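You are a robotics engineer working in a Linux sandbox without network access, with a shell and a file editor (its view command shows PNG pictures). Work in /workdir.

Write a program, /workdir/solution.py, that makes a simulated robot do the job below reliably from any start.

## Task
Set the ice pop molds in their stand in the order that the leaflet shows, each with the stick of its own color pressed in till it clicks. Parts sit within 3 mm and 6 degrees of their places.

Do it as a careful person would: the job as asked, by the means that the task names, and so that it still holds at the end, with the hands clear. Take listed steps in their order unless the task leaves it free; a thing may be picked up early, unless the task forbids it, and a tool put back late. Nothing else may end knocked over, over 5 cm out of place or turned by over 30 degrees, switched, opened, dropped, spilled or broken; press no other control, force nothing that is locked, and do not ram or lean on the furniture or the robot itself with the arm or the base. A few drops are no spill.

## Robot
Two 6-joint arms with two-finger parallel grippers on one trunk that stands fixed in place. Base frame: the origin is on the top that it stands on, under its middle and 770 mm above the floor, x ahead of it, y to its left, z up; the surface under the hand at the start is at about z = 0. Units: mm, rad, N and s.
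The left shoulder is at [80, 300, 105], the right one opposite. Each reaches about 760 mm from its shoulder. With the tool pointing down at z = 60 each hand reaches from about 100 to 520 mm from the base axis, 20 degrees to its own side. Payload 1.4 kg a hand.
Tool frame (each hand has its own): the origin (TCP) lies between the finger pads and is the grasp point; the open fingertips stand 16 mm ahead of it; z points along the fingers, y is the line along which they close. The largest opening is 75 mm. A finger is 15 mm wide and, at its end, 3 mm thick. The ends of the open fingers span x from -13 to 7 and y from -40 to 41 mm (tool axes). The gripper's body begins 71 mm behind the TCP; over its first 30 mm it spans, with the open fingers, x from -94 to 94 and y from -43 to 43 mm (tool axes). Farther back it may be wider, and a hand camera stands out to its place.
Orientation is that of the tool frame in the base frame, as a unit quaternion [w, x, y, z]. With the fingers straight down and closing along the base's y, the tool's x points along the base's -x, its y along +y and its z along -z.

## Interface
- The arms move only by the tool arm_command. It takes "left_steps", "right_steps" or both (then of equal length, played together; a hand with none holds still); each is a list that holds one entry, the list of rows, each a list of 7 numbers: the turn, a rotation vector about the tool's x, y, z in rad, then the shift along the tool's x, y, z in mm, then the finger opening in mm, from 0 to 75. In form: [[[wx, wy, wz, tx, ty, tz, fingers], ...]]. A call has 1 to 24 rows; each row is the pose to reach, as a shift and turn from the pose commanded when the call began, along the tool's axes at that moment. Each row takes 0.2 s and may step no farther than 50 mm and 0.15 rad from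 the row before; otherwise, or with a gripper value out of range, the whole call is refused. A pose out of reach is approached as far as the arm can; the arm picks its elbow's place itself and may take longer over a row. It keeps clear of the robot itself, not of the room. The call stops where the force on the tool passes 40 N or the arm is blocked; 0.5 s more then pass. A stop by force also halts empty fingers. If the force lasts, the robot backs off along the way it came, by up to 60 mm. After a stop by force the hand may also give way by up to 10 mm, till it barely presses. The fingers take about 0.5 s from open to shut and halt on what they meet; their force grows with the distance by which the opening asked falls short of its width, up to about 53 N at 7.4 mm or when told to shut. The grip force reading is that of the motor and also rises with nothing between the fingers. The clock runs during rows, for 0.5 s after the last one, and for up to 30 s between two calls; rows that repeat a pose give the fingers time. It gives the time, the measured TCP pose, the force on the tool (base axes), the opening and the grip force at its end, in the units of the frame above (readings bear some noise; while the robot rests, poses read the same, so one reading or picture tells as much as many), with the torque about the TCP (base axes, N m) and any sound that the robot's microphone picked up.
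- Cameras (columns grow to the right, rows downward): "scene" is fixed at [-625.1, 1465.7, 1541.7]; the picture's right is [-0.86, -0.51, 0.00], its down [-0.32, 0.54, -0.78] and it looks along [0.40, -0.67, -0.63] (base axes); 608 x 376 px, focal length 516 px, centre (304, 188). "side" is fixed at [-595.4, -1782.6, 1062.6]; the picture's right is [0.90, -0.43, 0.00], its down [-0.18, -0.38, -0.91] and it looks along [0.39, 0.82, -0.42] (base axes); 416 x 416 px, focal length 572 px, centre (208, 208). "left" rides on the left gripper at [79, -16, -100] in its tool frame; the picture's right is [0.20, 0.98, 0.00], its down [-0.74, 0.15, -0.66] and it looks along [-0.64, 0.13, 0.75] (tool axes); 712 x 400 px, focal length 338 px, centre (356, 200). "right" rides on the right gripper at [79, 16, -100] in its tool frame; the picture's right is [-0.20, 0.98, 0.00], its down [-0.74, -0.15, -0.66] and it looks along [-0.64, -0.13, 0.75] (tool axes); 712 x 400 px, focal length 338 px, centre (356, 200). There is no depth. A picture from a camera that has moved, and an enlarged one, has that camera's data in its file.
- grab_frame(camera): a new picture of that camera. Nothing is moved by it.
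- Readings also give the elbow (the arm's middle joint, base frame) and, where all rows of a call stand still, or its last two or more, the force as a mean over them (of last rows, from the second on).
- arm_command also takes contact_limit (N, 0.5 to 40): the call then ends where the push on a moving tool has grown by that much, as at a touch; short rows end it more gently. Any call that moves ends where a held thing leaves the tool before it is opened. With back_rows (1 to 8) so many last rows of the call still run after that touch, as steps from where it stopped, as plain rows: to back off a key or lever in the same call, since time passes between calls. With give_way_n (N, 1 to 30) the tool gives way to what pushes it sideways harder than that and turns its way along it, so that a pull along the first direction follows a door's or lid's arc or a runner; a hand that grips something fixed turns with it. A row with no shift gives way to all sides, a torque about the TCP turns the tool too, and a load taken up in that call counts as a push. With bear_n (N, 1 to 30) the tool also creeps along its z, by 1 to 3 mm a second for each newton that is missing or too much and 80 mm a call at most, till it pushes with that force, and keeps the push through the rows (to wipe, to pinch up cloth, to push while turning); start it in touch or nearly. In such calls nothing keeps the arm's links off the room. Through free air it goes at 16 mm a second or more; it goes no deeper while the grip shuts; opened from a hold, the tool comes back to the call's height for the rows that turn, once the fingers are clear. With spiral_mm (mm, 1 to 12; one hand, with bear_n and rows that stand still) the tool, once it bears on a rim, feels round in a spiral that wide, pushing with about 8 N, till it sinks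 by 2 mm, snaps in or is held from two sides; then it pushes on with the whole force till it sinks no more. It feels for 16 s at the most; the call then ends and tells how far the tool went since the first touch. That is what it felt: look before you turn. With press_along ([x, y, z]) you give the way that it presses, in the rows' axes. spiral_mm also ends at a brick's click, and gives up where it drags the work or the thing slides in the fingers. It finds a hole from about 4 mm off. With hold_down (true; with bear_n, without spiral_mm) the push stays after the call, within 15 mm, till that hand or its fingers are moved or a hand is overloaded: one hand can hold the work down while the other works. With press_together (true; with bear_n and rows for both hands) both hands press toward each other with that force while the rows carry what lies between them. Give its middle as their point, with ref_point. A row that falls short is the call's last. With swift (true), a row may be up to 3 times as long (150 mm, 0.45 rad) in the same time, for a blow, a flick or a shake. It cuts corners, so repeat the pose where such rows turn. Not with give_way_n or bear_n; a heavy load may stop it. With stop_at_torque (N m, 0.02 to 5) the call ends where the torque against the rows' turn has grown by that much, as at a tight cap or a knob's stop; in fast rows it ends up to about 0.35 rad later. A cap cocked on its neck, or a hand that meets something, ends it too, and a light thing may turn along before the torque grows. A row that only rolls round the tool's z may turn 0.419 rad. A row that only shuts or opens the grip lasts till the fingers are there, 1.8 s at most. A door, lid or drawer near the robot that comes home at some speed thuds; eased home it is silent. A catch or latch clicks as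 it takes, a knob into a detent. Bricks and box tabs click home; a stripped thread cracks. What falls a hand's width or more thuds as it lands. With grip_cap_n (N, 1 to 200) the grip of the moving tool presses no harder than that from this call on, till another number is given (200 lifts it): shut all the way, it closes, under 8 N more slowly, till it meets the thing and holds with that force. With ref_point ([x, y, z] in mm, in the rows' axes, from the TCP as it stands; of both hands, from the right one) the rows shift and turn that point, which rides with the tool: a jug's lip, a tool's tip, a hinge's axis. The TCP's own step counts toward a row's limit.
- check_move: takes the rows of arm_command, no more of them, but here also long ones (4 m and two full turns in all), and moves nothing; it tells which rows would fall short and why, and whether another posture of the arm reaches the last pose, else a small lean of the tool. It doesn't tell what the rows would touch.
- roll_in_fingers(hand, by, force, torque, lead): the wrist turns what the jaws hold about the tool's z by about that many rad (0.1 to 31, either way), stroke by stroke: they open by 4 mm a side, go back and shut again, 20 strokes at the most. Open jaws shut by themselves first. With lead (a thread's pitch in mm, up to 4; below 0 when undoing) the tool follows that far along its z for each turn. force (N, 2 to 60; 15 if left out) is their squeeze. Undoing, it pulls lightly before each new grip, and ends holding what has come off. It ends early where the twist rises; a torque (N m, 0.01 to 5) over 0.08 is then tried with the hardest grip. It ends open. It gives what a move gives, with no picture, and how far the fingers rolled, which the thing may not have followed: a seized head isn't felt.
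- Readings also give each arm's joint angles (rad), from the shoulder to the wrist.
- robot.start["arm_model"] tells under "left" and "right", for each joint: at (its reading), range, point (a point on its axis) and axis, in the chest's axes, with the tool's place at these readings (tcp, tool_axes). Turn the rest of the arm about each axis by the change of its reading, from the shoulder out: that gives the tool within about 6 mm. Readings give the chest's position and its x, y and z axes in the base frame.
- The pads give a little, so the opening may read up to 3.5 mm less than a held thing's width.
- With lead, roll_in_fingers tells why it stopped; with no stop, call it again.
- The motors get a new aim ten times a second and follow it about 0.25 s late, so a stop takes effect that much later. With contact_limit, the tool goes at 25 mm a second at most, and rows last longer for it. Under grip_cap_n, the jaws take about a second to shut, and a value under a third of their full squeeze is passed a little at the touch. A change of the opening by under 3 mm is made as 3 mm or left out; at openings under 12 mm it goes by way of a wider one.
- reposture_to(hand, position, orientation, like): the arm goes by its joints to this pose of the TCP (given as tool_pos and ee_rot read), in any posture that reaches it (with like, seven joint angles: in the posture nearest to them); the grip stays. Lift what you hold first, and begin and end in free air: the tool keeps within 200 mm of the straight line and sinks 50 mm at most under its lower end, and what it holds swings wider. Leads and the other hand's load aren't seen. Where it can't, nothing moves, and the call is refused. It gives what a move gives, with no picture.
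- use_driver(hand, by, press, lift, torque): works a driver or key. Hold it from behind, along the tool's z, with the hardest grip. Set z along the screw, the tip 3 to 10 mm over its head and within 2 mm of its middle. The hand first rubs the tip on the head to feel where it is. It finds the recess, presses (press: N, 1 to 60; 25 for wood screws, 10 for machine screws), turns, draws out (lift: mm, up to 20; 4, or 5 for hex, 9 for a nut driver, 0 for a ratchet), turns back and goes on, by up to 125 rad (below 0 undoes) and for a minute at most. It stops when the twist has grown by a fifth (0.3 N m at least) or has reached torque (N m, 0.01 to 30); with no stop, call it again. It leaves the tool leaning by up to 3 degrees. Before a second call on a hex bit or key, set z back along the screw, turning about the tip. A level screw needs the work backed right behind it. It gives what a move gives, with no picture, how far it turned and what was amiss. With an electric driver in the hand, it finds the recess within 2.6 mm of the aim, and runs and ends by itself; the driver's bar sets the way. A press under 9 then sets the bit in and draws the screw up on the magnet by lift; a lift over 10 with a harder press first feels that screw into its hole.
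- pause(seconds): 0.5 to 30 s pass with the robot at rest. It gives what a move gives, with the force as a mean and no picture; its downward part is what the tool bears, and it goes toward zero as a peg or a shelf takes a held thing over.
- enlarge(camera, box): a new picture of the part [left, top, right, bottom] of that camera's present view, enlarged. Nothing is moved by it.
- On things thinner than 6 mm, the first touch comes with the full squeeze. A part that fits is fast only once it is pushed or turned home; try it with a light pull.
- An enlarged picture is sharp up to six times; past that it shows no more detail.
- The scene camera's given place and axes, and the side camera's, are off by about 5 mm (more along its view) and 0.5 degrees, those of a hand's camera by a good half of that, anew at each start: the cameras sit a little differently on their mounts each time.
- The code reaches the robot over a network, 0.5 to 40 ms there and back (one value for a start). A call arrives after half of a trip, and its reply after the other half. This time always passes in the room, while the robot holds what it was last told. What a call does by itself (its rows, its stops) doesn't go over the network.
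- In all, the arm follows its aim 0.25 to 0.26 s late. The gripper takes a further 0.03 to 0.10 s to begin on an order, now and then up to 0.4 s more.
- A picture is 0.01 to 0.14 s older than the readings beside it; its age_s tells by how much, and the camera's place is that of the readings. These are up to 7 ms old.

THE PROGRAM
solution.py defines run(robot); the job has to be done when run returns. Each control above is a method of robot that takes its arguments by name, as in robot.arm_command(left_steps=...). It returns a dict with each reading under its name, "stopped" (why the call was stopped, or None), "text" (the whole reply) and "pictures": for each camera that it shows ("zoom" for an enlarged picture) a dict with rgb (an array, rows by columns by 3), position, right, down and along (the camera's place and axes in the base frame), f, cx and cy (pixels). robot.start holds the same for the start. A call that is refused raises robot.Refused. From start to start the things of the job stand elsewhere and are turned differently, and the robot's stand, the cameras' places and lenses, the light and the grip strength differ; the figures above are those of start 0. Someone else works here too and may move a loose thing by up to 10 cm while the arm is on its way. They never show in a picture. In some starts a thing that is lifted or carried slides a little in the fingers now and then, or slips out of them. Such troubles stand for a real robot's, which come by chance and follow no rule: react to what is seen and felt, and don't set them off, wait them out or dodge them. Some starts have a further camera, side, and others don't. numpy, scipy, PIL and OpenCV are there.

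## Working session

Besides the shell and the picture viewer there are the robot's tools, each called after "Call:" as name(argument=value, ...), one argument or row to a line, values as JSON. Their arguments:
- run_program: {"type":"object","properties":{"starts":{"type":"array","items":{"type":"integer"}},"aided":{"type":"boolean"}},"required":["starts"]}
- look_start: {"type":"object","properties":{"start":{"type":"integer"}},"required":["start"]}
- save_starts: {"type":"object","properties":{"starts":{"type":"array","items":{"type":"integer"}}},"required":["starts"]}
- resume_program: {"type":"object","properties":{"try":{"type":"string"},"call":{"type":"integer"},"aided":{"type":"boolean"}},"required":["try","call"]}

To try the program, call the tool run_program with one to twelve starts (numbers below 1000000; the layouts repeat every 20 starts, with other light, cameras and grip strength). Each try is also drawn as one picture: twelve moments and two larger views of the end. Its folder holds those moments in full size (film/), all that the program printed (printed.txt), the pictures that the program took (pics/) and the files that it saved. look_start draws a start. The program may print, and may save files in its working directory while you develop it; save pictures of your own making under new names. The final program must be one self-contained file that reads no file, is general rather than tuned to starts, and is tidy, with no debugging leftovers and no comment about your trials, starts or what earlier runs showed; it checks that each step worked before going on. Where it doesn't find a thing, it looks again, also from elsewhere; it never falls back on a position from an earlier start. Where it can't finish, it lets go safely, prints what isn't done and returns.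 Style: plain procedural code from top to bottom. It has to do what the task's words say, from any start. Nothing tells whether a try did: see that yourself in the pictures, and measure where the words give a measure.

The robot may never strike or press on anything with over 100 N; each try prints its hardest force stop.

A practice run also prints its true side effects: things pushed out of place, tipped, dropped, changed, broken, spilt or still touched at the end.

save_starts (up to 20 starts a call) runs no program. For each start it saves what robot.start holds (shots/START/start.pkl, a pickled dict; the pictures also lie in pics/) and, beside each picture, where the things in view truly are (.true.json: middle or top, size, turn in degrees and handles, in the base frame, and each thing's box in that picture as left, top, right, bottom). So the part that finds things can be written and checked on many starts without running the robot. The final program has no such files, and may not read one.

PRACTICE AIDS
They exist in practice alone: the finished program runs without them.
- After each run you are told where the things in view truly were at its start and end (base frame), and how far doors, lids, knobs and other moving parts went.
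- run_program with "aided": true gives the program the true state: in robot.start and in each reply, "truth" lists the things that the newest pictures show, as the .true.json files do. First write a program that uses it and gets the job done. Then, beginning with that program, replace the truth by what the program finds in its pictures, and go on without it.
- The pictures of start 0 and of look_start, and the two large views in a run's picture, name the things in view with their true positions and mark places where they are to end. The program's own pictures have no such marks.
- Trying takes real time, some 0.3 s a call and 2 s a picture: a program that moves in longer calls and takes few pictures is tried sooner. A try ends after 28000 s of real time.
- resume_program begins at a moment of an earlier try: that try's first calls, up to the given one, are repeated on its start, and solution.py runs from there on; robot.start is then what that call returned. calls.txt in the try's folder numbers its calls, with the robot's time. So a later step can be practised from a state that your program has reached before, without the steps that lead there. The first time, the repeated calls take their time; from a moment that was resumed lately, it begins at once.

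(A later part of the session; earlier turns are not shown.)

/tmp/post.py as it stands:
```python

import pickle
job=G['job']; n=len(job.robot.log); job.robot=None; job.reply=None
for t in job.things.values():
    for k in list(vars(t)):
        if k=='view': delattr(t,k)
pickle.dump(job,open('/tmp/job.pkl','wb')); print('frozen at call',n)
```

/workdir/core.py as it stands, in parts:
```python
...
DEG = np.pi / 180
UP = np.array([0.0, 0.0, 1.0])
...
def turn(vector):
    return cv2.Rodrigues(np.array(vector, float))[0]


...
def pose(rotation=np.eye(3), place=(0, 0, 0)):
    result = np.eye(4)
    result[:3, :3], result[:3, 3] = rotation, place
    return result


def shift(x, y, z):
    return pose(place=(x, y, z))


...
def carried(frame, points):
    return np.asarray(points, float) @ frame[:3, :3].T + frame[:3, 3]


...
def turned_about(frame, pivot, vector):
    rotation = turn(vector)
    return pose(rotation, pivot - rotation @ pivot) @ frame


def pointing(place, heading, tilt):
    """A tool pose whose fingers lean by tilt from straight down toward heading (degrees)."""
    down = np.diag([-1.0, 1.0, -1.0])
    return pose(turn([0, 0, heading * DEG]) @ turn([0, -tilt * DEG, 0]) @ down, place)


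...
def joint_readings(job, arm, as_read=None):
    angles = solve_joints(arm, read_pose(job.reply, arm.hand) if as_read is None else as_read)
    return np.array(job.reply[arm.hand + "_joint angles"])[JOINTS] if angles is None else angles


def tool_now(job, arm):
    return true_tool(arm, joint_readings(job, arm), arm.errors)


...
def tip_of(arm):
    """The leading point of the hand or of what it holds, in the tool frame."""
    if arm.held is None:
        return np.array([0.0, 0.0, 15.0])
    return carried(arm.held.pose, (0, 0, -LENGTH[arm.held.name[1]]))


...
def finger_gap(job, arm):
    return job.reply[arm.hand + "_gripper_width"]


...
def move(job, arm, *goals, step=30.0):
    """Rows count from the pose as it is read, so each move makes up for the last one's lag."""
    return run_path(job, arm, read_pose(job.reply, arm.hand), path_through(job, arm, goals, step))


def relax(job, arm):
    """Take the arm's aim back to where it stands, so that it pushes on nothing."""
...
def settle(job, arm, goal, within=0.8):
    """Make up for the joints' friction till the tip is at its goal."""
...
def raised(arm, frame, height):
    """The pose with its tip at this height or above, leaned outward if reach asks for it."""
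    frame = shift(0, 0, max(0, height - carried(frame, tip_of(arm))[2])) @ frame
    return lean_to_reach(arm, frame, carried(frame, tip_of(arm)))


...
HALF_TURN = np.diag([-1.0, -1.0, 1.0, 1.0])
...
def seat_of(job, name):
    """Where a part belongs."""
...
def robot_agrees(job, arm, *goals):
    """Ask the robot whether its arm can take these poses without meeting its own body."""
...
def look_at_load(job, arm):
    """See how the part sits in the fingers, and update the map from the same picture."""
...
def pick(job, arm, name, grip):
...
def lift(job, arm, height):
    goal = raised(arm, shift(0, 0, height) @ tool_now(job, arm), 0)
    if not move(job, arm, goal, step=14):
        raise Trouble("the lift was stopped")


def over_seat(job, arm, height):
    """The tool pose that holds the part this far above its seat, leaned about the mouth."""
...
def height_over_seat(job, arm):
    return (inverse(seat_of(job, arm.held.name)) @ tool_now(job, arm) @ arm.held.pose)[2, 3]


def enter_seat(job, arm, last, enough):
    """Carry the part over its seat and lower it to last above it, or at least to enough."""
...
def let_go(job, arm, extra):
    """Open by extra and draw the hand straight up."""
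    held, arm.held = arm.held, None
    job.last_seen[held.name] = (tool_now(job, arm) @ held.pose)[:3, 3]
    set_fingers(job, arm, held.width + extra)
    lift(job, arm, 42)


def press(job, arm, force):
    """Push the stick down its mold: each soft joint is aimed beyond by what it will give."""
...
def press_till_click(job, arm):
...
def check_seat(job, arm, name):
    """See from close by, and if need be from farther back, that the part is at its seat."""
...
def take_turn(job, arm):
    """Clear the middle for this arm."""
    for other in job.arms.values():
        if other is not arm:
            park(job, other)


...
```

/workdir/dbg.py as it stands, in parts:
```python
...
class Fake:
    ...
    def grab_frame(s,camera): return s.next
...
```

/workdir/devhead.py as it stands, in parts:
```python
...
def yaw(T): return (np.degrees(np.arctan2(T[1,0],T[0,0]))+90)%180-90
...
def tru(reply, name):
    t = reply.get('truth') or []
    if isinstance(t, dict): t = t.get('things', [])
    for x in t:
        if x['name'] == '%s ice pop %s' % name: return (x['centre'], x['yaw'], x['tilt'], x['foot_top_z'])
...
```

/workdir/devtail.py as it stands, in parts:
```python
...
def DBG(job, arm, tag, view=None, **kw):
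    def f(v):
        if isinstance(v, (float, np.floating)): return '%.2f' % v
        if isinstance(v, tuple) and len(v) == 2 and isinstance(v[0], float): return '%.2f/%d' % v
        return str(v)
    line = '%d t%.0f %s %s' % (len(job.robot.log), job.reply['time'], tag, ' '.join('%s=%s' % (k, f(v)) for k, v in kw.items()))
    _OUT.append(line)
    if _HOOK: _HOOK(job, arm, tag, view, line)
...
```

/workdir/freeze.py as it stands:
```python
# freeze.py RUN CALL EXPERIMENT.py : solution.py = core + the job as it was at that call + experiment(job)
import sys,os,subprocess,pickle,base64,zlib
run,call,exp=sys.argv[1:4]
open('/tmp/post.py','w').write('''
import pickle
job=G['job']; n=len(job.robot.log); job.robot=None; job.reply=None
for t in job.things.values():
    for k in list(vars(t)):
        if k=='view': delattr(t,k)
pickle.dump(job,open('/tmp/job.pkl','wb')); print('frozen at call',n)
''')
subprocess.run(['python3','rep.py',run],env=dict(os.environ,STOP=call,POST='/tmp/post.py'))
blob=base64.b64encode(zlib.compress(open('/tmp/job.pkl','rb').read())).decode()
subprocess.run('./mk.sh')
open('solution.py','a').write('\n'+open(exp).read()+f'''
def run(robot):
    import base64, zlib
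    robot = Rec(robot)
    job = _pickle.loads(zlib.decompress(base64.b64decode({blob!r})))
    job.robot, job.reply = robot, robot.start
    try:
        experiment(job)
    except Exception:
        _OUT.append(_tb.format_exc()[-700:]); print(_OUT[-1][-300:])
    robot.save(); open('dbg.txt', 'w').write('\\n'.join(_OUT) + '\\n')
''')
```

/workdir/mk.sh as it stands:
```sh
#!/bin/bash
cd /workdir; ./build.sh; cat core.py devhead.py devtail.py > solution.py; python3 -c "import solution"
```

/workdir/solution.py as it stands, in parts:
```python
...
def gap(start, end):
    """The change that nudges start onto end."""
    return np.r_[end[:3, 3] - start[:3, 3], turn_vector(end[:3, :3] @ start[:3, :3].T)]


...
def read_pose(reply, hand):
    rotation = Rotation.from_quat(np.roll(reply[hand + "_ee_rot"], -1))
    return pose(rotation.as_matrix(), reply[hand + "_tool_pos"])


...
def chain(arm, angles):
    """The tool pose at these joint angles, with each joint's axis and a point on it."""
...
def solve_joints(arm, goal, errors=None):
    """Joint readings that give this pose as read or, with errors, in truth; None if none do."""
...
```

Call:
resume_program(
  try="010_start2",
  call=237,
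  aided=true,
)

```text
start 2: the program ran to its end; ended at 286 s after 18 calls; force stops 0; side effects: pop stick green is still touched; picture: runs/015_start2/film.png
truly, at the start (base frame, mm): red ice pop mold middle [315.0, 230.0, 53.0], turned -90.0 degrees; orange ice pop mold middle [237.0, 380.0, 53.0], turned -90.0 degrees; yellow ice pop mold middle [393.0, 305.0, 53.0], turned -90.0 degrees; green ice pop mold middle [237.0, 230.0, 53.0], turned -90.0 degrees; teal ice pop mold middle [315.0, 380.0, 53.0], turned -90.0 degrees; blue ice pop mold middle [393.0, 230.0, 53.0], turned -90.0 degrees; purple ice pop mold middle [237.0, 305.0, 53.0], turned -90.0 degrees; pink ice pop mold middle [393.0, 380.0, 53.0], turned -90.0 degrees; red ice pop stick middle [237.0, -360.0, 66.0], turned -90.0 degrees; orange ice pop stick middle [392.0, -285.0, 66.0], turned -90.0 degrees; yellow ice pop stick middle [316.0, -210.0, 66.0], turned -90.0 degrees; green ice pop stick middle [392.0, -360.0, 66.0], turned -90.0 degrees; teal ice pop stick middle [236.0, -210.0, 66.0], turned -90.0 degrees; blue ice pop stick middle [316.0, -360.0, 66.0], turned -90.0 degrees; purple ice pop stick middle [392.0, -210.0, 66.0], turned -90.0 degrees; pink ice pop stick middle [237.0, -285.0, 66.0], turned -90.0 degrees
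truly, at the end (base frame, mm): red ice pop mold middle [354.0, 108.0, 61.0], turned -90.0 degrees; orange ice pop mold middle [354.0, 43.0, 61.0], turned -90.0 degrees; yellow ice pop mold middle [356.0, -24.0, 61.0], turned -90.0 degrees; green ice pop mold middle [354.0, -90.0, 61.0], turned -90.0 degrees; teal ice pop mold middle [294.0, 110.0, 61.0], turned -90.0 degrees; blue ice pop mold middle [294.0, 43.0, 61.0], turned -90.0 degrees; purple ice pop mold middle [295.0, -23.0, 61.0], turned -90.0 degrees; pink ice pop mold middle [296.0, -90.0, 61.0], turned -90.0 degrees; red ice pop stick middle [354.0, 109.0, 97.0], turned -90.0 degrees; orange ice pop stick middle [354.0, 43.0, 97.0], turned -90.0 degrees; yellow ice pop stick middle [356.0, -23.0, 96.0], turned -90.0 degrees; green ice pop stick middle [355.0, -88.0, 146.0], turned -90.0 degrees; teal ice pop stick middle [236.0, -210.0, 66.0], turned -90.0 degrees; blue ice pop stick middle [316.0, -360.0, 66.0], turned -90.0 degrees; purple ice pop stick middle [392.0, -210.0, 66.0], turned -90.0 degrees; pink ice pop stick middle [237.0, -285.0, 66.0], turned -90.0 degrees
```

```bash
cd /workdir && cat runs/015_start2/dbg.txt | cut -c8-170
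```

```text
check tilt=20 x=215 text=: row 2 (row 2: the arm would meet the robot's body; short by 74.0 mm and 0.0 rad; 
check tilt=20 x=237 text=: row 2 (row 2: the arm would meet the robot's body; short by 46.0 mm and 0.0 rad; 
check tilt=20 x=260 text=
check tilt=25 x=215 text=: row 2 (row 2: the arm would meet the robot's body; short by 86.0 mm and 0.0 rad; 
check tilt=25 x=237 text=: row 2 (row 2: the arm would meet the robot's body; short by 63.0 mm and 0.0 rad; 
check tilt=25 x=260 text=
check tilt=30 x=215 text=: row 2 (row 2: the arm would meet the robot's body; short by 97.0 mm and 0.0 rad; 
check tilt=30 x=237 text=: row 2 (row 2: the arm would meet the robot's body; short by 79.0 mm and 0.0 rad; 
check tilt=30 x=260 text=: row 2 (row 2: the arm would meet the robot's body; short by 49.0 mm and 0.0 rad; 
 check tilt=35 x=215 text=: row 2 (row 2: the arm would meet the robot's body; short by 106.0 mm and 0.0 rad;
 check tilt=35 x=237 text=: row 2 (row 2: the arm would meet the robot's body; short by 92.0 mm and 0.0 rad; 
 check tilt=35 x=260 text=: row 2 (row 2: the arm would meet the robot's body; short by 69.0 mm and 0.0 rad; 
 check tilt=40 x=215 text=: row 2 (row 2: the arm would meet the robot's body; short by 117.0 mm and 0.0 rad;
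 check tilt=40 x=237 text=: row 2 (row 2: the arm would meet the robot's body; short by 105.0 mm and 0.0 rad;
 check tilt=40 x=260 text=: row 2 (row 2: the arm would meet the robot's body; short by 87.0 mm and 0.0 rad; 
 check tilt=45 x=215 text=: row 2 (row 2: the arm would meet the robot's body; short by 128.0 mm and 0.0 rad;
 check tilt=45 x=237 text=: row 2 (row 2: the arm would meet the robot's body; short by 118.0 mm and 0.0 rad;
 check tilt=45 x=260 text=: row 2 (row 2: the arm would meet the robot's body; short by 102.0 mm and 0.0 rad;
```

```bash
cd /workdir && cat > e1.py <<'E'
def experiment(job):
    arm = job.arms['right']
    take_turn(job, arm)
    for colour, heading, tilt in (('red', 25, 30), ('orange', 15, 25), ('teal', 30, 30), ('blue', 20, 25)):
        name = colour, 'stick'
        if job.things[name].pose[0, 0] < 0: job.things[name].pose = job.things[name].pose @ HALF_TURN
        rot = pointing((0, 0, 0), heading, tilt)[:3, :3]
        grip = SimpleNamespace(pose=pose(rot, -14 * UP - rot @ np.array([-2, 0, 4])), width=23.0)
        tool = job.things[name].pose @ grip.pose
        DBG(job, arm, '== ' + colour, ok=[robot_agrees(job, arm, raised(arm, tool, 170), shift(0, 0, -d) @ tool) for d in (10, 25, 40)])
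        pick(job, arm, name, grip)
        arm.held.flip = np.eye(4) if seat_of(job, name)[0, 0] > 0 else HALF_TURN
        def say(tag):
            T = tool_now(job, arm) @ arm.held.pose
            DBG(job, arm, tag, w=finger_gap(job, arm), yaw=yaw(T), truth=tru(job.reply, name), q=joint_readings(job, arm))
        say('gripped')
        lift(job, arm, 42); say('lifted')
        look_at_load(job, arm); say('looked')
        enter_seat(job, arm, 5, 32); say('in')
        press_till_click(job, arm); say('clicked')
        let_go(job, arm, 20)
        check_seat(job, arm, name)
E
python3 freeze.py 014_start2 181 e1.py
```

```text
frozen at call 181
```

Call:
resume_program(
  try="014_start2",
  call=181,
  aided=true,
)

```text
start 2: the program ran to its end; ended at 257 s after 44 calls; force stops 0; side effects: pop stick red is still touched; picture: runs/016_start2/film.png
truly, at the start (base frame, mm): red ice pop mold middle [315.0, 230.0, 53.0], turned -90.0 degrees; orange ice pop mold middle [237.0, 380.0, 53.0], turned -90.0 degrees; yellow ice pop mold middle [393.0, 305.0, 53.0], turned -90.0 degrees; green ice pop mold middle [237.0, 230.0, 53.0], turned -90.0 degrees; teal ice pop mold middle [315.0, 380.0, 53.0], turned -90.0 degrees; blue ice pop mold middle [393.0, 230.0, 53.0], turned -90.0 degrees; purple ice pop mold middle [237.0, 305.0, 53.0], turned -90.0 degrees; pink ice pop mold middle [393.0, 380.0, 53.0], turned -90.0 degrees; red ice pop stick middle [237.0, -360.0, 66.0], turned -90.0 degrees; orange ice pop stick middle [392.0, -285.0, 66.0], turned -90.0 degrees; yellow ice pop stick middle [316.0, -210.0, 66.0], turned -90.0 degrees; green ice pop stick middle [392.0, -360.0, 66.0], turned -90.0 degrees; teal ice pop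 stick middle [236.0, -210.0, 66.0], turned -90.0 degrees; blue ice pop stick middle [316.0, -360.0, 66.0], turned -90.0 degrees; purple ice pop stick middle [392.0, -210.0, 66.0], turned -90.0 degrees; pink ice pop stick middle [237.0, -285.0, 66.0], turned -90.0 degrees
truly, at the end (base frame, mm): red ice pop mold middle [355.0, 109.0, 61.0], turned -92.0 degrees; orange ice pop mold middle [355.0, 43.0, 61.0], turned -90.0 degrees; yellow ice pop mold middle [355.0, -23.0, 61.0], turned -90.0 degrees; green ice pop mold middle [354.0, -89.0, 61.0], turned -90.0 degrees; teal ice pop mold middle [294.0, 110.0, 61.0], turned -90.0 degrees; blue ice pop mold middle [294.0, 43.0, 61.0], turned -90.0 degrees; purple ice pop mold middle [295.0, -23.0, 61.0], turned -90.0 degrees; pink ice pop mold middle [295.0, -89.0, 61.0], turned -90.0 degrees; red ice pop stick middle [355.0, 110.0, 97.0], turned -96.0 degrees; orange ice pop stick middle [392.0, -285.0, 66.0], turned -90.0 degrees; yellow ice pop stick middle [316.0, -210.0, 66.0], turned -90.0 degrees; green ice pop stick middle [392.0, -360.0, 66.0], turned -90.0 degrees; teal ice pop stick middle [236.0, -210.0, 66.0], turned -90.0 degrees; blue ice pop stick middle [316.0, -360.0, 66.0], turned -90.0 degrees; purple ice pop stick middle [392.0, -210.0, 66.0], turned -90.0 degrees; pink ice pop stick middle [237.0, -285.0, 66.0], turned -90.0 degrees
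 run
    experiment(job)
    ~~~~~~~~~~^^^^^
  File "solution.py", line 1428, in experiment
    press_till_click(job, arm); say('clicked')
    ~~~~~~~~~~~~~~~~^^^^^^^^^^
  File "solution.py", line 1247, in press_till_click
    raise Trouble("it does not click")
<run_path>.Trouble: it does not click
```

```bash
cd /workdir && cat runs/016_start2/dbg.txt | cut -c1-190
```

```text
4 t204 == red ok=[True, True, True]
6 t206 check seen=0.92/85 err=[-1.5  3.2  0.1]
8 t207 check seen=0.86/97 err=[-1.3  3.2  0.1]
9 t209 gripped w=21.10 yaw=0.07 truth=([237.0, -360.0, 66.0], -90.0, 0, [13.0, 119.0]) q=[-0.5 -0.5  2.3  1.1  1.2 -1. ]
10 t210 lifted w=21.10 yaw=0.05 truth=([237.0, -359.0, 106.0], -90.0, 0, [53.0, 159.0]) q=[-0.5 -0.5  2.1  1.2  1.2 -1. ]
11 t210 held share=0.92 swing=0 change=[ 0.4  0.7  1.3  0.1 -1.1 -0.6]
11 t210 looked w=21.10 yaw=0.47 truth=([237.0, -359.0, 106.0], -90.0, 0, [53.0, 159.0]) q=[-0.5 -0.5  2.1  1.2  1.2 -1. ]
13 t215 held share=0.94 swing=0 change=[-0.5 -0.1  0.5 -0.1  0.1  0. ]
20 t221 entered h=-3.96 err=[ 4.  11.8 13.4] TRUE ([349.0, 102.0, 140.0], -91.0, 2, [86.0, 195.0])
20 t221 lowered h=57.04 err=[ 4.  11.8 13.4] TRUE ([349.0, 102.0, 140.0], -91.0, 2, [86.0, 195.0])
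24 t224 held share=0.91 swing=0 change=[ 1.  -0.5 -0.3  0.3 -0.9  1.5]
28 t228 entered h=-13.38 err=[ 1.   3.8 -3. ]
29 t230 lowered h=24.71 err=[ 0.   4.5 -4.1]
30 t230 in w=21.10 yaw=0.21 truth=([354.0, 109.0, 125.0], -94.0, 2, [71.0, 179.0]) q=[1.  0.8 0.6 1.3 1.9 0.4]
31 t233 press 10 h0=24.98 h=22.24 F=[-0.8, -2.2, 10.1] heard=None stop=None truth=([354.0, 110.0, 124.0], -94.0, 1, [70.0, 178.0])
33 t236 press 10 h0=18.42 h=21.41 F=[-1.7, -2.1, 11.1] heard=None stop=None truth=([354.0, 109.0, 124.0], -94.0, 2, [70.0, 178.0])
35 t240 press 16 h0=23.63 h=-0.69 F=[1.1, -0.1, 10.6] heard=None stop=None truth=([355.0, 111.0, 102.0], -95.0, 1, [49.0, 156.0])
37 t244 press 16 h0=1.27 h=-6.19 F=[-2.1, -3.5, 12.0] heard=None stop=None truth=([354.0, 111.0, 98.0], -96.0, 1, [45.0, 151.0])
39 t247 press 22 h0=0 h=-7.72 F=[-0.8, -3.4, 18.6] heard=None stop=None truth=([354.0, 111.0, 98.0], -96.0, 0, [44.0, 151.0])
41 t251 press 28 h0=0 h=-15.03 F=[2.0, -0.7, 25.0] heard=None stop=None truth=([355.0, 110.0, 98.0], -96.0, 1, [44.0, 151.0])
43 t255 press 34 h0=0 h=-4.19 F=[3.0, 5.2, 3.8] heard=None stop=stopped in row 9 (right hand): the arm was blocked; the commanded pose is now the measured one truth=([356.0, 110.0, 98.0], -9
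44 t257 press 40 h0=0 h=-4.51 F=[4.1, 5.7, 5.0] heard=None stop=stopped in row 9 (right hand): the arm was blocked; the commanded pose is now the measured one truth=([355.0, 110.0, 97.0], -9
Traceback (most recent call last):
  File "solution.py", line 1438, in run
    experiment(job)
    ~~~~~~~~~~^^^^^
  File "solution.py", line 1428, in experiment
    press_till_click(job, arm); say('clicked')
    ~~~~~~~~~~~~~~~~^^^^^^^^^^
  File "solution.py", line 1247, in press_till_click
    raise Trouble("it does not click")
<run_path>.Trouble: it does not click
```

```bash
cd /workdir && python3 - <<'E'
import pickle,numpy as np,sys
sys.path.insert(0,'runs/016_start2')
import solution as S
np.set_printoptions(precision=2,suppress=True,linewidth=200)
start,log=pickle.load(open('runs/016_start2/log.pkl','rb'))
job=pickle.load(open('/tmp/job.pkl','rb')); arm=job.arms['right']
for i in list(range(12,31))+[41,43]:
    n,k,r=log[i-1]
    if n!='arm_command': continue
    T=S.read_pose(r,'right'); a=S.solve_joints(arm,T); q=np.array(r['right_joint angles'])[S.JOINTS]
    print(i,np.round(k['right_steps'][0][-1][:6],2),r['right_tool_pos'],'q',q,'ik-q',None if a is None else a-q,'fk-read',S.gap(T,S.chain(arm,q)[0])[:3],S.tru(r,('red','stick'))[:3],r['right_force'],'OUT' if 'out of' in r['text'] else '')
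E
```

```text
12 [   0.02   -0.17    0.02 -336.57  322.18   58.17] [349.5, 87.3, 229.7] q [1.   0.65 0.57 1.36 1.87 0.39] ik-q [-0.  0.  0. -0.  0. -0.] fk-read [-0.21  0.06  0.71] ([348.0, 100.0, 191.0], -90.0, 8) [2.0, 3.2, 2.9] 
14 [ 0.03  0.06 -0.02  6.46  4.4  21.99] [353.0, 92.5, 195.2] q [1.   0.84 0.35 1.5  1.87 0.39] ik-q [ 0.   -0.01  0.01 -0.01 -0.    0.  ] fk-read [ 0.34  0.21 -0.1 ] ([352.0, 106.0, 168.0], -91.0, 5) [2.2, 4.8, 0.1] 
15 [ -0.02  -0.04   0.02  -8.17  -0.12 -10.03] [355.9, 97.0, 211.1] q [1.   0.81 0.35 1.47 1.87 0.39] ik-q [ 0.   -0.01  0.02 -0.01  0.   -0.  ] fk-read [0.08 0.02 0.19] ([353.0, 107.0, 169.0], -91.0, 5) [-1.6, -2.8, -1.2] 
16 [ 0.01  0.02 -0.    4.08 -1.4   1.17] [353.4, 93.8, 209.4] q [1.   0.8  0.39 1.46 1.87 0.39] ik-q [-0. -0.  0. -0. -0.  0.] fk-read [ 0.25 -0.08  0.18] ([350.0, 103.0, 167.0], -91.0, 5) [1.0, 2.0, 0.3] 
17 [ 0.    0.   -0.   -0.06  0.09  1.76] [353.8, 94.6, 210.6] q [1.   0.82 0.33 1.49 1.87 0.39] ik-q [ 0.   -0.02  0.03 -0.02 -0.   -0.  ] fk-read [ 0.45  0.03 -0.65] ([351.0, 104.0, 169.0], -91.0, 5) [-0.5, -1.6, 0.4] 
18 [ 0.    0.01 -0.    1.24 -0.34  2.39] [354.9, 94.7, 205.6] q [1.   0.84 0.32 1.5  1.87 0.39] ik-q [-0.    0.01 -0.01  0.01 -0.    0.  ] fk-read [-0.31  0.17  0.11] ([351.0, 105.0, 164.0], -91.0, 4) [-0.9, -1.4, -1.6] 
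19 [-0.   -0.01  0.   -0.61 -0.19 -2.38] [353.7, 94.4, 206.9] q [1.   0.83 0.34 1.49 1.87 0.39] ik-q [ 0.   -0.01  0.02 -0.01  0.    0.  ] fk-read [ 0.24 -0.23 -0.66] ([350.0, 103.0, 164.0], -91.0, 4) [1.8, 1.6, -0.6] 
20 [ 0.01  0.02 -0.01  6.49  2.56 17.33] [356.1, 99.4, 198.2] q [1.   0.74 0.54 1.36 1.87 0.4 ] ik-q [ 0.    0.01 -0.01  0.01  0.    0.  ] fk-read [ 0.02 -0.19  0.01] ([349.0, 102.0, 140.0], -91.0, 2) [-5.4, -8.0, -3.8] 
21 [-0.01 -0.03  0.01 -5.62  1.08 -7.85] [356.7, 99.0, 197.5] q [1.   0.75 0.53 1.36 1.87 0.4 ] ik-q [ 0.  0. -0.  0. -0. -0.] fk-read [ 0.3  -0.25  0.09] ([353.0, 109.0, 155.0], -95.0, 5) [-0.1, -0.5, -0.7] 
22 [ -0.02  -0.05   0.02 -10.99  -3.98 -24.98] [353.9, 93.9, 227.4] q [1.   0.73 0.45 1.41 1.87 0.4 ] ik-q [-0.   -0.    0.01 -0.    0.    0.  ] fk-read [-0.04  0.12 -0.19] ([351.0, 106.0, 186.0], -94.0, 8) [3.5, 6.3, 3.5] 
23 [ 0.    0.01 -0.01  7.03 -3.2  -0.79] [350.3, 90.0, 222.7] q [1.   0.66 0.6  1.34 1.88 0.39] ik-q [ 0.  0. -0.  0.  0. -0.] fk-read [ 0.31 -0.11 -0.2 ] ([347.0, 99.0, 176.0], -94.0, 7) [-1.8, -2.7, -2.6] 
25 [ 0.    0.04 -0.03  5.3   1.44 14.67] [352.2, 91.4, 208.6] q [1.   0.71 0.55 1.37 1.86 0.37] ik-q [-0.    0.01 -0.01  0.01  0.   -0.  ] fk-read [-0.51  0.11  0.41] ([347.0, 102.0, 167.0], -93.0, 5) [2.6, 3.3, 2.3] 
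26 [-0.   -0.   -0.   -1.05  0.59  1.8 ] [353.1, 92.8, 209.0] q [1.   0.72 0.53 1.38 1.86 0.37] ik-q [-0. -0.  0. -0. -0. -0.] fk-read [-0.19  0.    0.16] ([348.0, 104.0, 168.0], -93.0, 5) [-1.3, -2.3, -2.2] 
27 [ 0.    0.   -0.    0.44 -0.14  1.36] [353.7, 92.8, 207.4] q [0.99 0.74 0.5  1.4  1.86 0.36] ik-q [-0.   -0.01  0.02 -0.01  0.    0.  ] fk-read [ 0.04  0.48 -0.33] ([348.0, 104.0, 166.0], -93.0, 5) [-0.4, 1.7, 2.5] 
28 [ 0.01  0.02 -0.01  7.07  3.13 17.79] [357.0, 96.2, 189.2] q [0.99 0.73 0.6  1.33 1.86 0.36] ik-q [ 0.   -0.    0.01 -0.   -0.   -0.  ] fk-read [ 0.57 -0.05 -0.14] ([352.0, 106.0, 147.0], -93.0, 4) [2.8, 6.7, 3.4] 
29 [ 0.03  0.07 -0.02 17.11  6.42 37.16] [358.7, 101.5, 167.1] q [1.   0.77 0.61 1.31 1.86 0.36] ik-q [-0. -0.  0. -0.  0. -0.] fk-read [-0.36  0.1  -0.08] ([354.0, 109.0, 125.0], -94.0, 2) [-1.8, -3.5, 3.0] 
30 [ -0.01  -0.04   0.01  -7.9   -1.96 -17.01] [357.5, 101.8, 167.4] q [1.   0.77 0.6  1.32 1.86 0.36] ik-q [ 0.   -0.    0.01 -0.01 -0.    0.  ] fk-read [ 0.34 -0.21  0.91] ([354.0, 109.0, 125.0], -94.0, 2) [5.2, 6.8, 5.6] 
41 [  0.07   0.43  -0.09 101.31  -4.05  61.93] [353.9, 99.4, 128.5] q [0.99 0.79 0.72 1.26 1.84 0.36] ik-q [-0.  0.  0.  0.  0.  0.] fk-read [0.04 0.24 0.3 ] ([355.0, 110.0, 98.0], -96.0, 1) [2.0, -0.7, 25.0] 
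43 [  0.1    0.52  -0.09 122.3   -5.06  70.51] [359.4, 102.9, 138.7] q [0.99 0.76 0.73 1.23 1.84 0.36] ik-q [ 0.    0.   -0.01  0.   -0.   -0.  ] fk-read [ 0.46 -0.3   0.23] ([356.0, 110.0, 98.0], -95.0, 1) [3.0, 5.2, 3.8] 
```

```bash
cd /workdir && wc -l runs/016_start2/calls.txt; tail -3 runs/016_start2/calls.txt; ls runs/016_start2/pics | tr '\n' ' '
cat > e1.py <<'E'
def experiment(job):
    arm = job.arms['right']; name = arm.held.name
    def say(tag): DBG(job, arm, tag, h=height_over_seat(job, arm), yaw=yaw(tool_now(job, arm) @ arm.held.pose), F=job.reply['right_force'], M=job.reply['right_moment'], heard=job.reply.get('heard'), stick=tru(job.reply, name), mold=tru(job.reply, ('red', 'mold')))
    relax(job, arm); say('start')
    look_at_load(job, arm); say('looked')
    for spin in (2, 2, 2, 2, 2):
        arm.held.pose = arm.held.pose @ pose(turn([0, 0, -spin * DEG]))
        press(job, arm, 14); say('spun')
        if job.snaps: break
E
python3 freeze.py 016_start2 39 e1.py
```

```text
225 runs/016_start2/calls.txt
223 252.6 s arm_command
224 255.0 s arm_command
225 257.3 s arm_command
210_left.json 210_left.png 216_right.json 216_right.png 218_right.json 218_right.png 222_right.json 222_right.png 224_right.json 224_right.png 236_right.json 236_right.png frozen at call 39
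```

Call:
resume_program(
  try="016_start2",
  call=220,
  aided=true,
)

```text
start 2: the program ran to its end; ended at 248 s after 2 calls; force stops 0; side effects: pop stick red is still touched; picture: runs/017_start2/film.png
truly, at the start (base frame, mm): red ice pop mold middle [315.0, 230.0, 53.0], turned -90.0 degrees; orange ice pop mold middle [237.0, 380.0, 53.0], turned -90.0 degrees; yellow ice pop mold middle [393.0, 305.0, 53.0], turned -90.0 degrees; green ice pop mold middle [237.0, 230.0, 53.0], turned -90.0 degrees; teal ice pop mold middle [315.0, 380.0, 53.0], turned -90.0 degrees; blue ice pop mold middle [393.0, 230.0, 53.0], turned -90.0 degrees; purple ice pop mold middle [237.0, 305.0, 53.0], turned -90.0 degrees; pink ice pop mold middle [393.0, 380.0, 53.0], turned -90.0 degrees; red ice pop stick middle [237.0, -360.0, 66.0], turned -90.0 degrees; orange ice pop stick middle [392.0, -285.0, 66.0], turned -90.0 degrees; yellow ice pop stick middle [316.0, -210.0, 66.0], turned -90.0 degrees; green ice pop stick middle [392.0, -360.0, 66.0], turned -90.0 degrees; teal ice pop stick middle [236.0, -210.0, 66.0], turned -90.0 degrees; blue ice pop stick middle [316.0, -360.0, 66.0], turned -90.0 degrees; purple ice pop stick middle [392.0, -210.0, 66.0], turned -90.0 degrees; pink ice pop stick middle [237.0, -285.0, 66.0], turned -90.0 degrees
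truly, at the end (base frame, mm): red ice pop mold middle [354.0, 110.0, 61.0], turned -90.0 degrees; orange ice pop mold middle [355.0, 43.0, 61.0], turned -90.0 degrees; yellow ice pop mold middle [355.0, -23.0, 61.0], turned -90.0 degrees; green ice pop mold middle [354.0, -89.0, 61.0], turned -90.0 degrees; teal ice pop mold middle [294.0, 110.0, 61.0], turned -90.0 degrees; blue ice pop mold middle [294.0, 43.0, 61.0], turned -90.0 degrees; purple ice pop mold middle [295.0, -23.0, 61.0], turned -90.0 degrees; pink ice pop mold middle [294.0, -89.0, 61.0], turned -89.0 degrees; red ice pop stick middle [354.0, 111.0, 97.0], turned -92.0 degrees; yellow ice pop stick middle [316.0, -210.0, 66.0], turned -90.0 degrees; teal ice pop stick middle [236.0, -210.0, 66.0], turned -90.0 degrees; purple ice pop stick middle [392.0, -210.0, 66.0], turned -90.0 degrees; pink ice pop stick middle [237.0, -285.0, 66.0], turned -90.0 degrees; ice pop stand middle [325.0, 10.0, 52.0], turned -90.0 degrees; black work board middle [315.0, 10.0, 22.0], turned -90.0 degrees; ice pop leaflet middle [565.0, 25.0, 133.0], turned -90.0 degrees
)
    ~~~~~~~~~~^^^^^
  File "solution.py", line 1413, in experiment
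    look_at_load(job, arm); say('looked')
    ~~~~~~~~~~~~^^^^^^^^^^
  File "solution.py", line 1140, in look_at_load
    raise Trouble("it can't be made out in the fingers")
<run_path>.Trouble: it can't be made out in the fingers
```

```bash
cd /workdir && cat runs/017_start2/dbg.txt | cut -c1-250
```

```text
1 t248 start h=-3.50 yaw=-0.30 F=[-4.3, -8.3, -4.1] M=[0.1, -0.1, 0.03] heard=None stick=([354.0, 111.0, 97.0], -92.0, 1, [44.0, 151.0]) mold=([354.0, 110.0, 61.0], -90.0, 1, [17.0, 105.0])
2 t248 held share=0.40 swing=25 change=[-4.6 -0.   5.5 -0.5 31.2  0.5]
Traceback (most recent call last):
  File "solution.py", line 1425, in run
    experiment(job)
    ~~~~~~~~~~^^^^^
  File "solution.py", line 1413, in experiment
    look_at_load(job, arm); say('looked')
    ~~~~~~~~~~~~^^^^^^^^^^
  File "solution.py", line 1140, in look_at_load
    raise Trouble("it can't be made out in the fingers")
<run_path>.Trouble: it can't be made out in the fingers
```

```bash
cd /workdir && sed -i "s/    look_at_load(job, arm); say('looked')/    r = job.robot.grab_frame(camera='right'); DBG(job, arm, 'T', t=[x for x in r['truth'] if 'mold' not in x['name'] and 'stick' not in x['name']])/" e1.py && python3 freeze.py 016_start2 39 e1.py
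```

```text
frozen at call 39
```

Call:
resume_program(
  try="016_start2",
  call=220,
  aided=true,
)

```text
start 2: the program ran to its end; ended at 266 s after 12 calls; force stops 0; side effects: pop stick red is still touched; picture: runs/018_start2/film.png
truly, at the start (base frame, mm): red ice pop mold middle [315.0, 230.0, 53.0], turned -90.0 degrees; orange ice pop mold middle [237.0, 380.0, 53.0], turned -90.0 degrees; yellow ice pop mold middle [393.0, 305.0, 53.0], turned -90.0 degrees; green ice pop mold middle [237.0, 230.0, 53.0], turned -90.0 degrees; teal ice pop mold middle [315.0, 380.0, 53.0], turned -90.0 degrees; blue ice pop mold middle [393.0, 230.0, 53.0], turned -90.0 degrees; purple ice pop mold middle [237.0, 305.0, 53.0], turned -90.0 degrees; pink ice pop mold middle [393.0, 380.0, 53.0], turned -90.0 degrees; red ice pop stick middle [237.0, -360.0, 66.0], turned -90.0 degrees; orange ice pop stick middle [392.0, -285.0, 66.0], turned -90.0 degrees; yellow ice pop stick middle [316.0, -210.0, 66.0], turned -90.0 degrees; green ice pop stick middle [392.0, -360.0, 66.0], turned -90.0 degrees; teal ice pop stick middle [236.0, -210.0, 66.0], turned -90.0 degrees; blue ice pop stick middle [316.0, -360.0, 66.0], turned -90.0 degrees; purple ice pop stick middle [392.0, -210.0, 66.0], turned -90.0 degrees; pink ice pop stick middle [237.0, -285.0, 66.0], turned -90.0 degrees
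truly, at the end (base frame, mm): red ice pop mold middle [355.0, 109.0, 61.0], turned -87.0 degrees; orange ice pop mold middle [355.0, 43.0, 61.0], turned -90.0 degrees; yellow ice pop mold middle [355.0, -23.0, 61.0], turned -90.0 degrees; green ice pop mold middle [354.0, -89.0, 61.0], turned -90.0 degrees; teal ice pop mold middle [294.0, 110.0, 61.0], turned -90.0 degrees; blue ice pop mold middle [294.0, 43.0, 61.0], turned -90.0 degrees; purple ice pop mold middle [295.0, -23.0, 61.0], turned -90.0 degrees; pink ice pop mold middle [294.0, -90.0, 61.0], turned -89.0 degrees; red ice pop stick middle [355.0, 110.0, 97.0], turned -84.0 degrees; orange ice pop stick middle [392.0, -285.0, 66.0], turned -90.0 degrees; yellow ice pop stick middle [316.0, -210.0, 66.0], turned -90.0 degrees; green ice pop stick middle [392.0, -360.0, 66.0], turned -90.0 degrees; teal ice pop stick middle [236.0, -210.0, 66.0], turned -90.0 degrees; purple ice pop stick middle [392.0, -210.0, 66.0], turned -90.0 degrees; pink ice pop stick middle [237.0, -285.0, 66.0], turned -90.0 degrees; ice pop stand middle [325.0, 10.0, 52.0], turned -90.0 degrees
```

```bash
cd /workdir && cat runs/018_start2/dbg.txt | cut -c1-900 | sed 's/, \[[0-9.]*, [0-9.]*\])/)/g'
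```

```text
1 t248 start h=-3.57 yaw=-0.38 F=[-2.1, -4.6, -1.8] M=[0.04, -0.07, 0.02] heard=None stick=([354.0, 111.0, 97.0], -92.0, 1) mold=([354.0, 110.0, 61.0], -90.0, 0)
2 t248 T t=[{'name': 'ice pop stand', 'centre': [325.0, 10.0, 52.0], 'size': [288.0, 120.0, 86.0], 'yaw': -90.0, 'tilt': 0, 'foot_top_z': [9.0, 95.0]}]
3 t251 press 14 h0=0 h=-6.12 F=[2.6, 2.3, 15.2] heard=None stop=None truth=([355.0, 110.0, 97.0], -90.0, 1)
4 t252 spun h=-3.12 yaw=-0.26 F=[5.3, 8.0, 5.4] M=[0.06, 0.02, -0.02] heard=None stick=([354.0, 109.0, 97.0], -90.0, 1) mold=([354.0, 108.0, 61.0], -90.0, 1)
5 t254 press 14 h0=0 h=-6.47 F=[2.7, 1.8, 14.8] heard=None stop=None truth=([354.0, 110.0, 97.0], -88.0, 1)
6 t256 spun h=-3.77 yaw=-0.29 F=[5.0, 5.4, 4.7] M=[0.02, 0.0, 0.05] heard=None stick=([354.0, 110.0, 97.0], -88.0, 1) mold=([354.0, 109.0, 61.0], -90.0, 0)
7 t258 press 14 h0=0 h=-7.18 F=[1.6, -0.6, 13.8] heard=None stop=None truth=([355.0, 110.0, 96.0], -86.0, 1)
8 t259 spun h=-5.01 yaw=0.05 F=[-2.5, -4.5, -1.5] M=[0.08, -0.14, -0.01] heard=None stick=([354.0, 110.0, 96.0], -86.0, 1) mold=([354.0, 110.0, 61.0], -89.0, 0)
9 t262 press 14 h0=0 h=-7.09 F=[1.9, 0.6, 15.7] heard=None stop=None truth=([355.0, 109.0, 96.0], -84.0, 1)
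10 t263 spun h=-4.40 yaw=-0.35 F=[2.2, 2.2, 1.4] M=[0.01, -0.06, -0.09] heard=None stick=([355.0, 110.0, 96.0], -84.0, 1) mold=([355.0, 109.0, 61.0], -87.0, 0)
11 t265 press 14 h0=0 h=-7.50 F=[0.3, 0.4, 14.1] heard=None stop=None truth=([355.0, 110.0, 96.0], -84.0, 1)
12 t266 spun h=-4.52 yaw=-1.53 F=[4.8, 8.0, 7.2] M=[-0.09, -0.08, -0.28] heard=None stick=([355.0, 110.0, 97.0], -84.0, 1) mold=([355.0, 109.0, 61.0], -87.0, 1)
```

```bash
cd /workdir && for r in 010_start1 010_start2 010_start3; do echo $r; grep -E "==.*stick|press|lower.*miss" runs/$r/dbg.txt | grep -A200 "red stick" | sed -E 's/ M=.*heard=/ /; s/ dq=.*//; s/^[0-9]+ t[0-9]+ //; s/miss=//' | awk '/==/{printf "\n%s %s: ",$2,$4;next} /lower/{l=$0;next} {printf "%s | ", $0}' | sed -E 's/press ([0-9]+) \[ *([-0-9.]+) +([-0-9.]+) +([-0-9.]+)[^]]*\] F=\[[^,]*,[^,]*, ([-0-9.]+)\]/\1:z\4,F\5/g'; echo; done; for r in 007_start1 008_start1 008_start4 009_start1; do echo $r; grep -c . runs/$r/printed.txt; grep -iE "snap" runs/$r/printed.txt | cut -c1-160 | head -8; done
```

```text
010_start1

red tilt=37.50: 8:z-4.3,F6.9 snap | 
orange tilt=27.50: 8:z-3.4,F3.1 snap | 
yellow tilt=20.00: 8:z-4.3,F6.8 snap | 
green tilt=20.00: 
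teal tilt=37.50: 8:z-2.6,F6.2  | 14:z-3.8,F14.7  | 20:z-6.6,F18.6 snap | 
blue tilt=25.00: 8:z-3.2,F3.4  | 14:z-4.2,F12.9  | 20:z-4.8,F16.6  | 27:z-8.5,F21.7 snap | 
purple tilt=20.00: 8:z3.2,F10.4  | 14:z1.9,F16.7  | 20:z-7.2,F21.0 snap | 
pink tilt=20.00: 8:z-2.8,F4.0  | 14:z-3.5,F10.7  | 20:z-4.1,F16.6  | 27:z-7.1,F21.6  | 34:z-11.5,F27.2 snap | 
010_start2

red tilt=42.50: 8:z-0.3,F8.0  | 
orange tilt=30.00: 8:z-2.9,F7.1 snap | 
yellow tilt=22.50: 8:z1.7,F6.6  | 14:z1.,F11.8  | 20:z-2.9,F18.5  | 
green tilt=20.00: 
teal tilt=42.50: 8:z-2.2,F3.1 snap | 
blue tilt=30.00: 
purple tilt=20.00: 
pink tilt=20.00: 
010_start3

red tilt=42.50: 
red tilt=42.50: 
red tilt=42.50: 8:z-1.4,F5.7 snap | 
orange tilt=32.50: 8:z-3.1,F7.2 snap | 
yellow tilt=25.00: 8:z-2.7,F5.8  | 14:z-3.,F11.1  | 20:z-3.2,F15.8  | 27:z-6.1,F24.2  | 34:z-10.7,F28.1 snap | 
green tilt=20.00: 8:z-2.9,F6.9  | 14:z-3.,F9.5  | 20:z-3.7,F17.2 snap | 
teal tilt=42.50: 8:z-0.9,F7.2  | 14:z-1.6,F12.8  | 20:z-2.7,F17.0 snap | 
blue tilt=32.50: 8:z2.1,F7.8  | 14:z-1.9,F12.3  | 20:z-4.,F18.2 snap | 
purple tilt=22.50: 8:z-2.4,F3.0  | 14:z-2.4,F12.2  | 20:z-2.8,F16.7  | 27:z-5.3,F21.9 snap | 
pink tilt=20.00: 8:z-2.4,F5.7  | 14:z-2.3,F11.6  | 20:z-2.7,F16.8  | 27:z-5.8,F21.2  | 34:z-8.3,F25.7 snap | 
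007_start1
50
79 open miss None F [-2.9, -3.2, 5.8] w 45.0 0.1 None ['heard: snap']
008_start1
60
78 open miss [ 1.8  1.4 -5.3  6.7 -8.5  1.2] F [-3.7, -6.1, -1.8] w 32.7 0.0 stopped in row 1 (right hand): the force on the tool passed its limit at 40 N (the 
008_start4
60
009_start1
4
```

```bash
cd /workdir && cat > e1.py <<'E'
def experiment(job):
    arm = job.arms['right']; name = arm.held.name
    job.snaps = 0; job.last_seen = {}; arm.aim = None; arm.parked = False
    arm.held.flip = np.eye(4) if seat_of(job, name)[0, 0] > 0 else HALF_TURN
    def at(h, dx, dy, spin):
        g = over_seat(job, arm, h)
        return shift(dx, dy, 0) @ turned_about(g, carried(g, tip_of(arm)), (0, 0, spin * DEG))
    def tr(n): t = tru(job.reply, n); return np.r_[t[0], t[1], t[2]]
    job.robot.grab_frame(camera='right')
    for dx, dy, spin, step in [(0,0,0,5),(0,0,0,9),(0,0,0,12),(0,0,0,20),(0,0,0,30),(0,0,0,9),(2,0,0,5),(-2,0,0,5),(4,0,0,5),(0,3,0,5),(0,-3,0,5),(0,6,0,5),(0,0,4,5),(0,0,-4,5),(0,0,8,5),(0,0,0,9)]:
        move(job, arm, at(68, 0, 0, 0), step=12); settle(job, arm, at(68, dx, dy, spin), 1.0)
        move(job, arm, at(50, dx, dy, spin), step=12)
        a = tr(name) - tr(('green', 'mold'))
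        move(job, arm, at(12, dx, dy, spin), step=step)
        DBG(job, arm, 'probe', d=(dx, dy, spin, step), h=height_over_seat(job, arm), before=a, after=tr(name) - tr(('green', 'mold')), F=job.reply['right_force'], heard=job.reply.get('heard'))
        relax(job, arm)
        if job.snaps: break
E
python3 freeze.py 010_start2 237 e1.py
```

```text
frozen at call 237
```

Call:
resume_program(
  try="010_start2",
  call=237,
  aided=true,
)

```text
start 2: the program ran to its end; ended at 395 s after 106 calls; force stops 0; side effects: pop stick green is still touched; picture: runs/019_start2/film.png
truly, at the start (base frame, mm): red ice pop mold middle [315.0, 230.0, 53.0], turned -90.0 degrees; orange ice pop mold middle [237.0, 380.0, 53.0], turned -90.0 degrees; yellow ice pop mold middle [393.0, 305.0, 53.0], turned -90.0 degrees; green ice pop mold middle [237.0, 230.0, 53.0], turned -90.0 degrees; teal ice pop mold middle [315.0, 380.0, 53.0], turned -90.0 degrees; blue ice pop mold middle [393.0, 230.0, 53.0], turned -90.0 degrees; purple ice pop mold middle [237.0, 305.0, 53.0], turned -90.0 degrees; pink ice pop mold middle [393.0, 380.0, 53.0], turned -90.0 degrees; red ice pop stick middle [237.0, -360.0, 66.0], turned -90.0 degrees; orange ice pop stick middle [392.0, -285.0, 66.0], turned -90.0 degrees; yellow ice pop stick middle [316.0, -210.0, 66.0], turned -90.0 degrees; green ice pop stick middle [392.0, -360.0, 66.0], turned -90.0 degrees; teal ice pop stick middle [236.0, -210.0, 66.0], turned -90.0 degrees; blue ice pop stick middle [316.0, -360.0, 66.0], turned -90.0 degrees; purple ice pop stick middle [392.0, -210.0, 66.0], turned -90.0 degrees; pink ice pop stick middle [237.0, -285.0, 66.0], turned -90.0 degrees
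truly, at the end (base frame, mm): red ice pop mold middle [354.0, 108.0, 61.0], turned -90.0 degrees; orange ice pop mold middle [354.0, 43.0, 61.0], turned -90.0 degrees; yellow ice pop mold middle [356.0, -24.0, 61.0], turned -90.0 degrees; green ice pop mold middle [355.0, -89.0, 61.0], turned -92.0 degrees; teal ice pop mold middle [294.0, 110.0, 61.0], turned -90.0 degrees; blue ice pop mold middle [294.0, 43.0, 61.0], turned -90.0 degrees; purple ice pop mold middle [295.0, -23.0, 61.0], turned -90.0 degrees; pink ice pop mold middle [296.0, -90.0, 61.0], turned -90.0 degrees; red ice pop stick middle [354.0, 109.0, 97.0], turned -90.0 degrees; orange ice pop stick middle [354.0, 43.0, 97.0], turned -90.0 degrees; yellow ice pop stick middle [356.0, -23.0, 96.0], turned -90.0 degrees; green ice pop stick middle [354.0, -90.0, 125.0], turned -91.0 degrees; teal ice pop stick middle [236.0, -210.0, 66.0], turned -90.0 degrees; blue ice pop stick middle [316.0, -360.0, 66.0], turned -90.0 degrees; purple ice pop stick middle [392.0, -210.0, 66.0], turned -90.0 degrees; pink ice pop stick middle [237.0, -285.0, 66.0], turned -90.0 degrees
```

```bash
cd /workdir && cat runs/019_start2/dbg.txt | cut -c1-200
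```

```text
9 t294 probe d=(0, 0, 0, 5) h=27.62 before=[ 1.  0. 84.  0.  1.] after=[ 0. -1. 65.  0.  1.] F=[1.0, 0.8, 8.2] heard=None
13 t298 probe d=(0, 0, 0, 9) h=27.47 before=[ 1.  0. 65.  0. -1.] after=[ 0. -1. 65.  0.  1.] F=[-1.0, 1.3, 8.0] heard=None
17 t303 probe d=(0, 0, 0, 12) h=27.29 before=[ 1.  0. 65.  0. -1.] after=[ 0. -1. 64.  0.  1.] F=[2.6, 3.0, 9.1] heard=None
22 t307 probe d=(0, 0, 0, 20) h=26.31 before=[ 1.  0. 64.  0. -1.] after=[-1. -1. 63.  0.  1.] F=[3.1, 2.0, 7.7] heard=None
31 t315 probe d=(0, 0, 0, 30) h=26.01 before=[ 0.  0. 63.  0.  0.] after=[ 0. -1. 63.  1.  1.] F=[2.9, 2.4, 8.9] heard=None
36 t320 probe d=(0, 0, 0, 9) h=25.33 before=[ 1.  0. 62.  1.  0.] after=[-1. -1. 63.  1.  1.] F=[-0.1, 0.7, 7.7] heard=None
41 t326 probe d=(2, 0, 0, 5) h=25.73 before=[ 1.  1. 62.  0. -1.] after=[-1.  0. 63.  0.  1.] F=[0.0, 1.2, 6.5] heard=None
50 t335 probe d=(-2, 0, 0, 5) h=25.63 before=[ 0.  0. 63.  0. -1.] after=[-1. -1. 63.  0.  1.] F=[1.0, -0.7, 7.3] heard=None
58 t343 probe d=(4, 0, 0, 5) h=25.85 before=[ 1.  1. 63.  0. -1.] after=[ 0.  0. 63.  0.  1.] F=[0.6, 1.0, 9.6] heard=None
64 t350 probe d=(0, 3, 0, 5) h=25.90 before=[ 0.  0. 63.  0.  0.] after=[-1. -1. 63.  0.  1.] F=[1.1, 0.7, 6.3] heard=None
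70 t357 probe d=(0, -3, 0, 5) h=26.08 before=[ 1.  0. 63.  0.  0.] after=[ 0. -1. 63.  0.  1.] F=[0.3, 2.2, 6.9] heard=None
79 t366 probe d=(0, 6, 0, 5) h=26.24 before=[ 0.  1. 63.  0. -1.] after=[-1.  0. 63.  0.  0.] F=[1.9, 0.5, 10.6] heard=None
88 t375 probe d=(0, 0, 4, 5) h=25.94 before=[ 0.  0. 63.  0.  1.] after=[ 0. -1. 63.  2.  1.] F=[1.4, 2.0, 8.5] heard=None
94 t382 probe d=(0, 0, -4, 5) h=26.20 before=[ 1.  0. 63.  1.  0.] after=[-1. -1. 63. -2.  1.] F=[0.7, 0.0, 6.7] heard=None
101 t389 probe d=(0, 0, 8, 5) h=26.33 before=[ 1.  1. 63.  3. -1.] after=[-1. -1. 63.  6.  1.] F=[1.1, 0.1, 6.1] heard=None
105 t394 probe d=(0, 0, 0, 9) h=26.30 before=[ 1.  0. 63.  3.  0.] after=[-1. -1. 64.  2.  1.] F=[-0.7, 0.8, 6.3] heard=None
```

```bash
cd /workdir && cat > e1.py <<'E'
def experiment(job):
    arm = job.arms['right']; name = arm.held.name
    job.snaps = 0; job.last_seen = {}; arm.aim = None; arm.parked = False
    arm.held.flip = np.eye(4) if seat_of(job, name)[0, 0] > 0 else HALF_TURN
    def tr(n): t = tru(job.reply, n); return np.r_[t[0], t[1], t[2]]
    job.robot.grab_frame(camera='right')
    move(job, arm, over_seat(job, arm, 15), step=9); relax(job, arm)
    for force in (10, 14, 14, 18, 18, 18, 22, 22, 28, 34, 40):
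        press(job, arm, force)
        DBG(job, arm, '  rel', h=height_over_seat(job, arm), rel=tr(name) - tr((name[0], 'mold')), F=job.reply['right_force'], snaps=job.snaps)
        if job.snaps: break
E
python3 freeze.py 010_start2 237 e1.py
```

```text
frozen at call 237
```

Call:
resume_program(
  try="010_start2",
  call=237,
  aided=true,
)

```text
start 2: the program ran to its end; ended at 305 s after 13 calls; force stops 0; side effects: pop stick green is still touched; picture: runs/020_start2/film.png
truly, at the start (base frame, mm): red ice pop mold middle [315.0, 230.0, 53.0], turned -90.0 degrees; orange ice pop mold middle [237.0, 380.0, 53.0], turned -90.0 degrees; yellow ice pop mold middle [393.0, 305.0, 53.0], turned -90.0 degrees; green ice pop mold middle [237.0, 230.0, 53.0], turned -90.0 degrees; teal ice pop mold middle [315.0, 380.0, 53.0], turned -90.0 degrees; blue ice pop mold middle [393.0, 230.0, 53.0], turned -90.0 degrees; purple ice pop mold middle [237.0, 305.0, 53.0], turned -90.0 degrees; pink ice pop mold middle [393.0, 380.0, 53.0], turned -90.0 degrees; red ice pop stick middle [237.0, -360.0, 66.0], turned -90.0 degrees; orange ice pop stick middle [392.0, -285.0, 66.0], turned -90.0 degrees; yellow ice pop stick middle [316.0, -210.0, 66.0], turned -90.0 degrees; green ice pop stick middle [392.0, -360.0, 66.0], turned -90.0 degrees; teal ice pop stick middle [236.0, -210.0, 66.0], turned -90.0 degrees; blue ice pop stick middle [316.0, -360.0, 66.0], turned -90.0 degrees; purple ice pop stick middle [392.0, -210.0, 66.0], turned -90.0 degrees; pink ice pop stick middle [237.0, -285.0, 66.0], turned -90.0 degrees
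truly, at the end (base frame, mm): red ice pop mold middle [354.0, 108.0, 61.0], turned -90.0 degrees; orange ice pop mold middle [354.0, 43.0, 61.0], turned -90.0 degrees; yellow ice pop mold middle [356.0, -24.0, 61.0], turned -90.0 degrees; green ice pop mold middle [354.0, -89.0, 61.0], turned -90.0 degrees; teal ice pop mold middle [294.0, 110.0, 61.0], turned -90.0 degrees; blue ice pop mold middle [294.0, 43.0, 61.0], turned -90.0 degrees; purple ice pop mold middle [295.0, -23.0, 61.0], turned -90.0 degrees; pink ice pop mold middle [296.0, -90.0, 61.0], turned -90.0 degrees; red ice pop stick middle [354.0, 109.0, 97.0], turned -90.0 degrees; orange ice pop stick middle [354.0, 43.0, 97.0], turned -90.0 degrees; yellow ice pop stick middle [356.0, -23.0, 96.0], turned -90.0 degrees; green ice pop stick middle [354.0, -88.0, 98.0], turned -90.0 degrees; teal ice pop stick middle [236.0, -210.0, 66.0], turned -90.0 degrees; blue ice pop stick middle [316.0, -360.0, 66.0], turned -90.0 degrees; purple ice pop stick middle [392.0, -210.0, 66.0], turned -90.0 degrees; pink ice pop stick middle [237.0, -285.0, 66.0], turned -90.0 degrees
```

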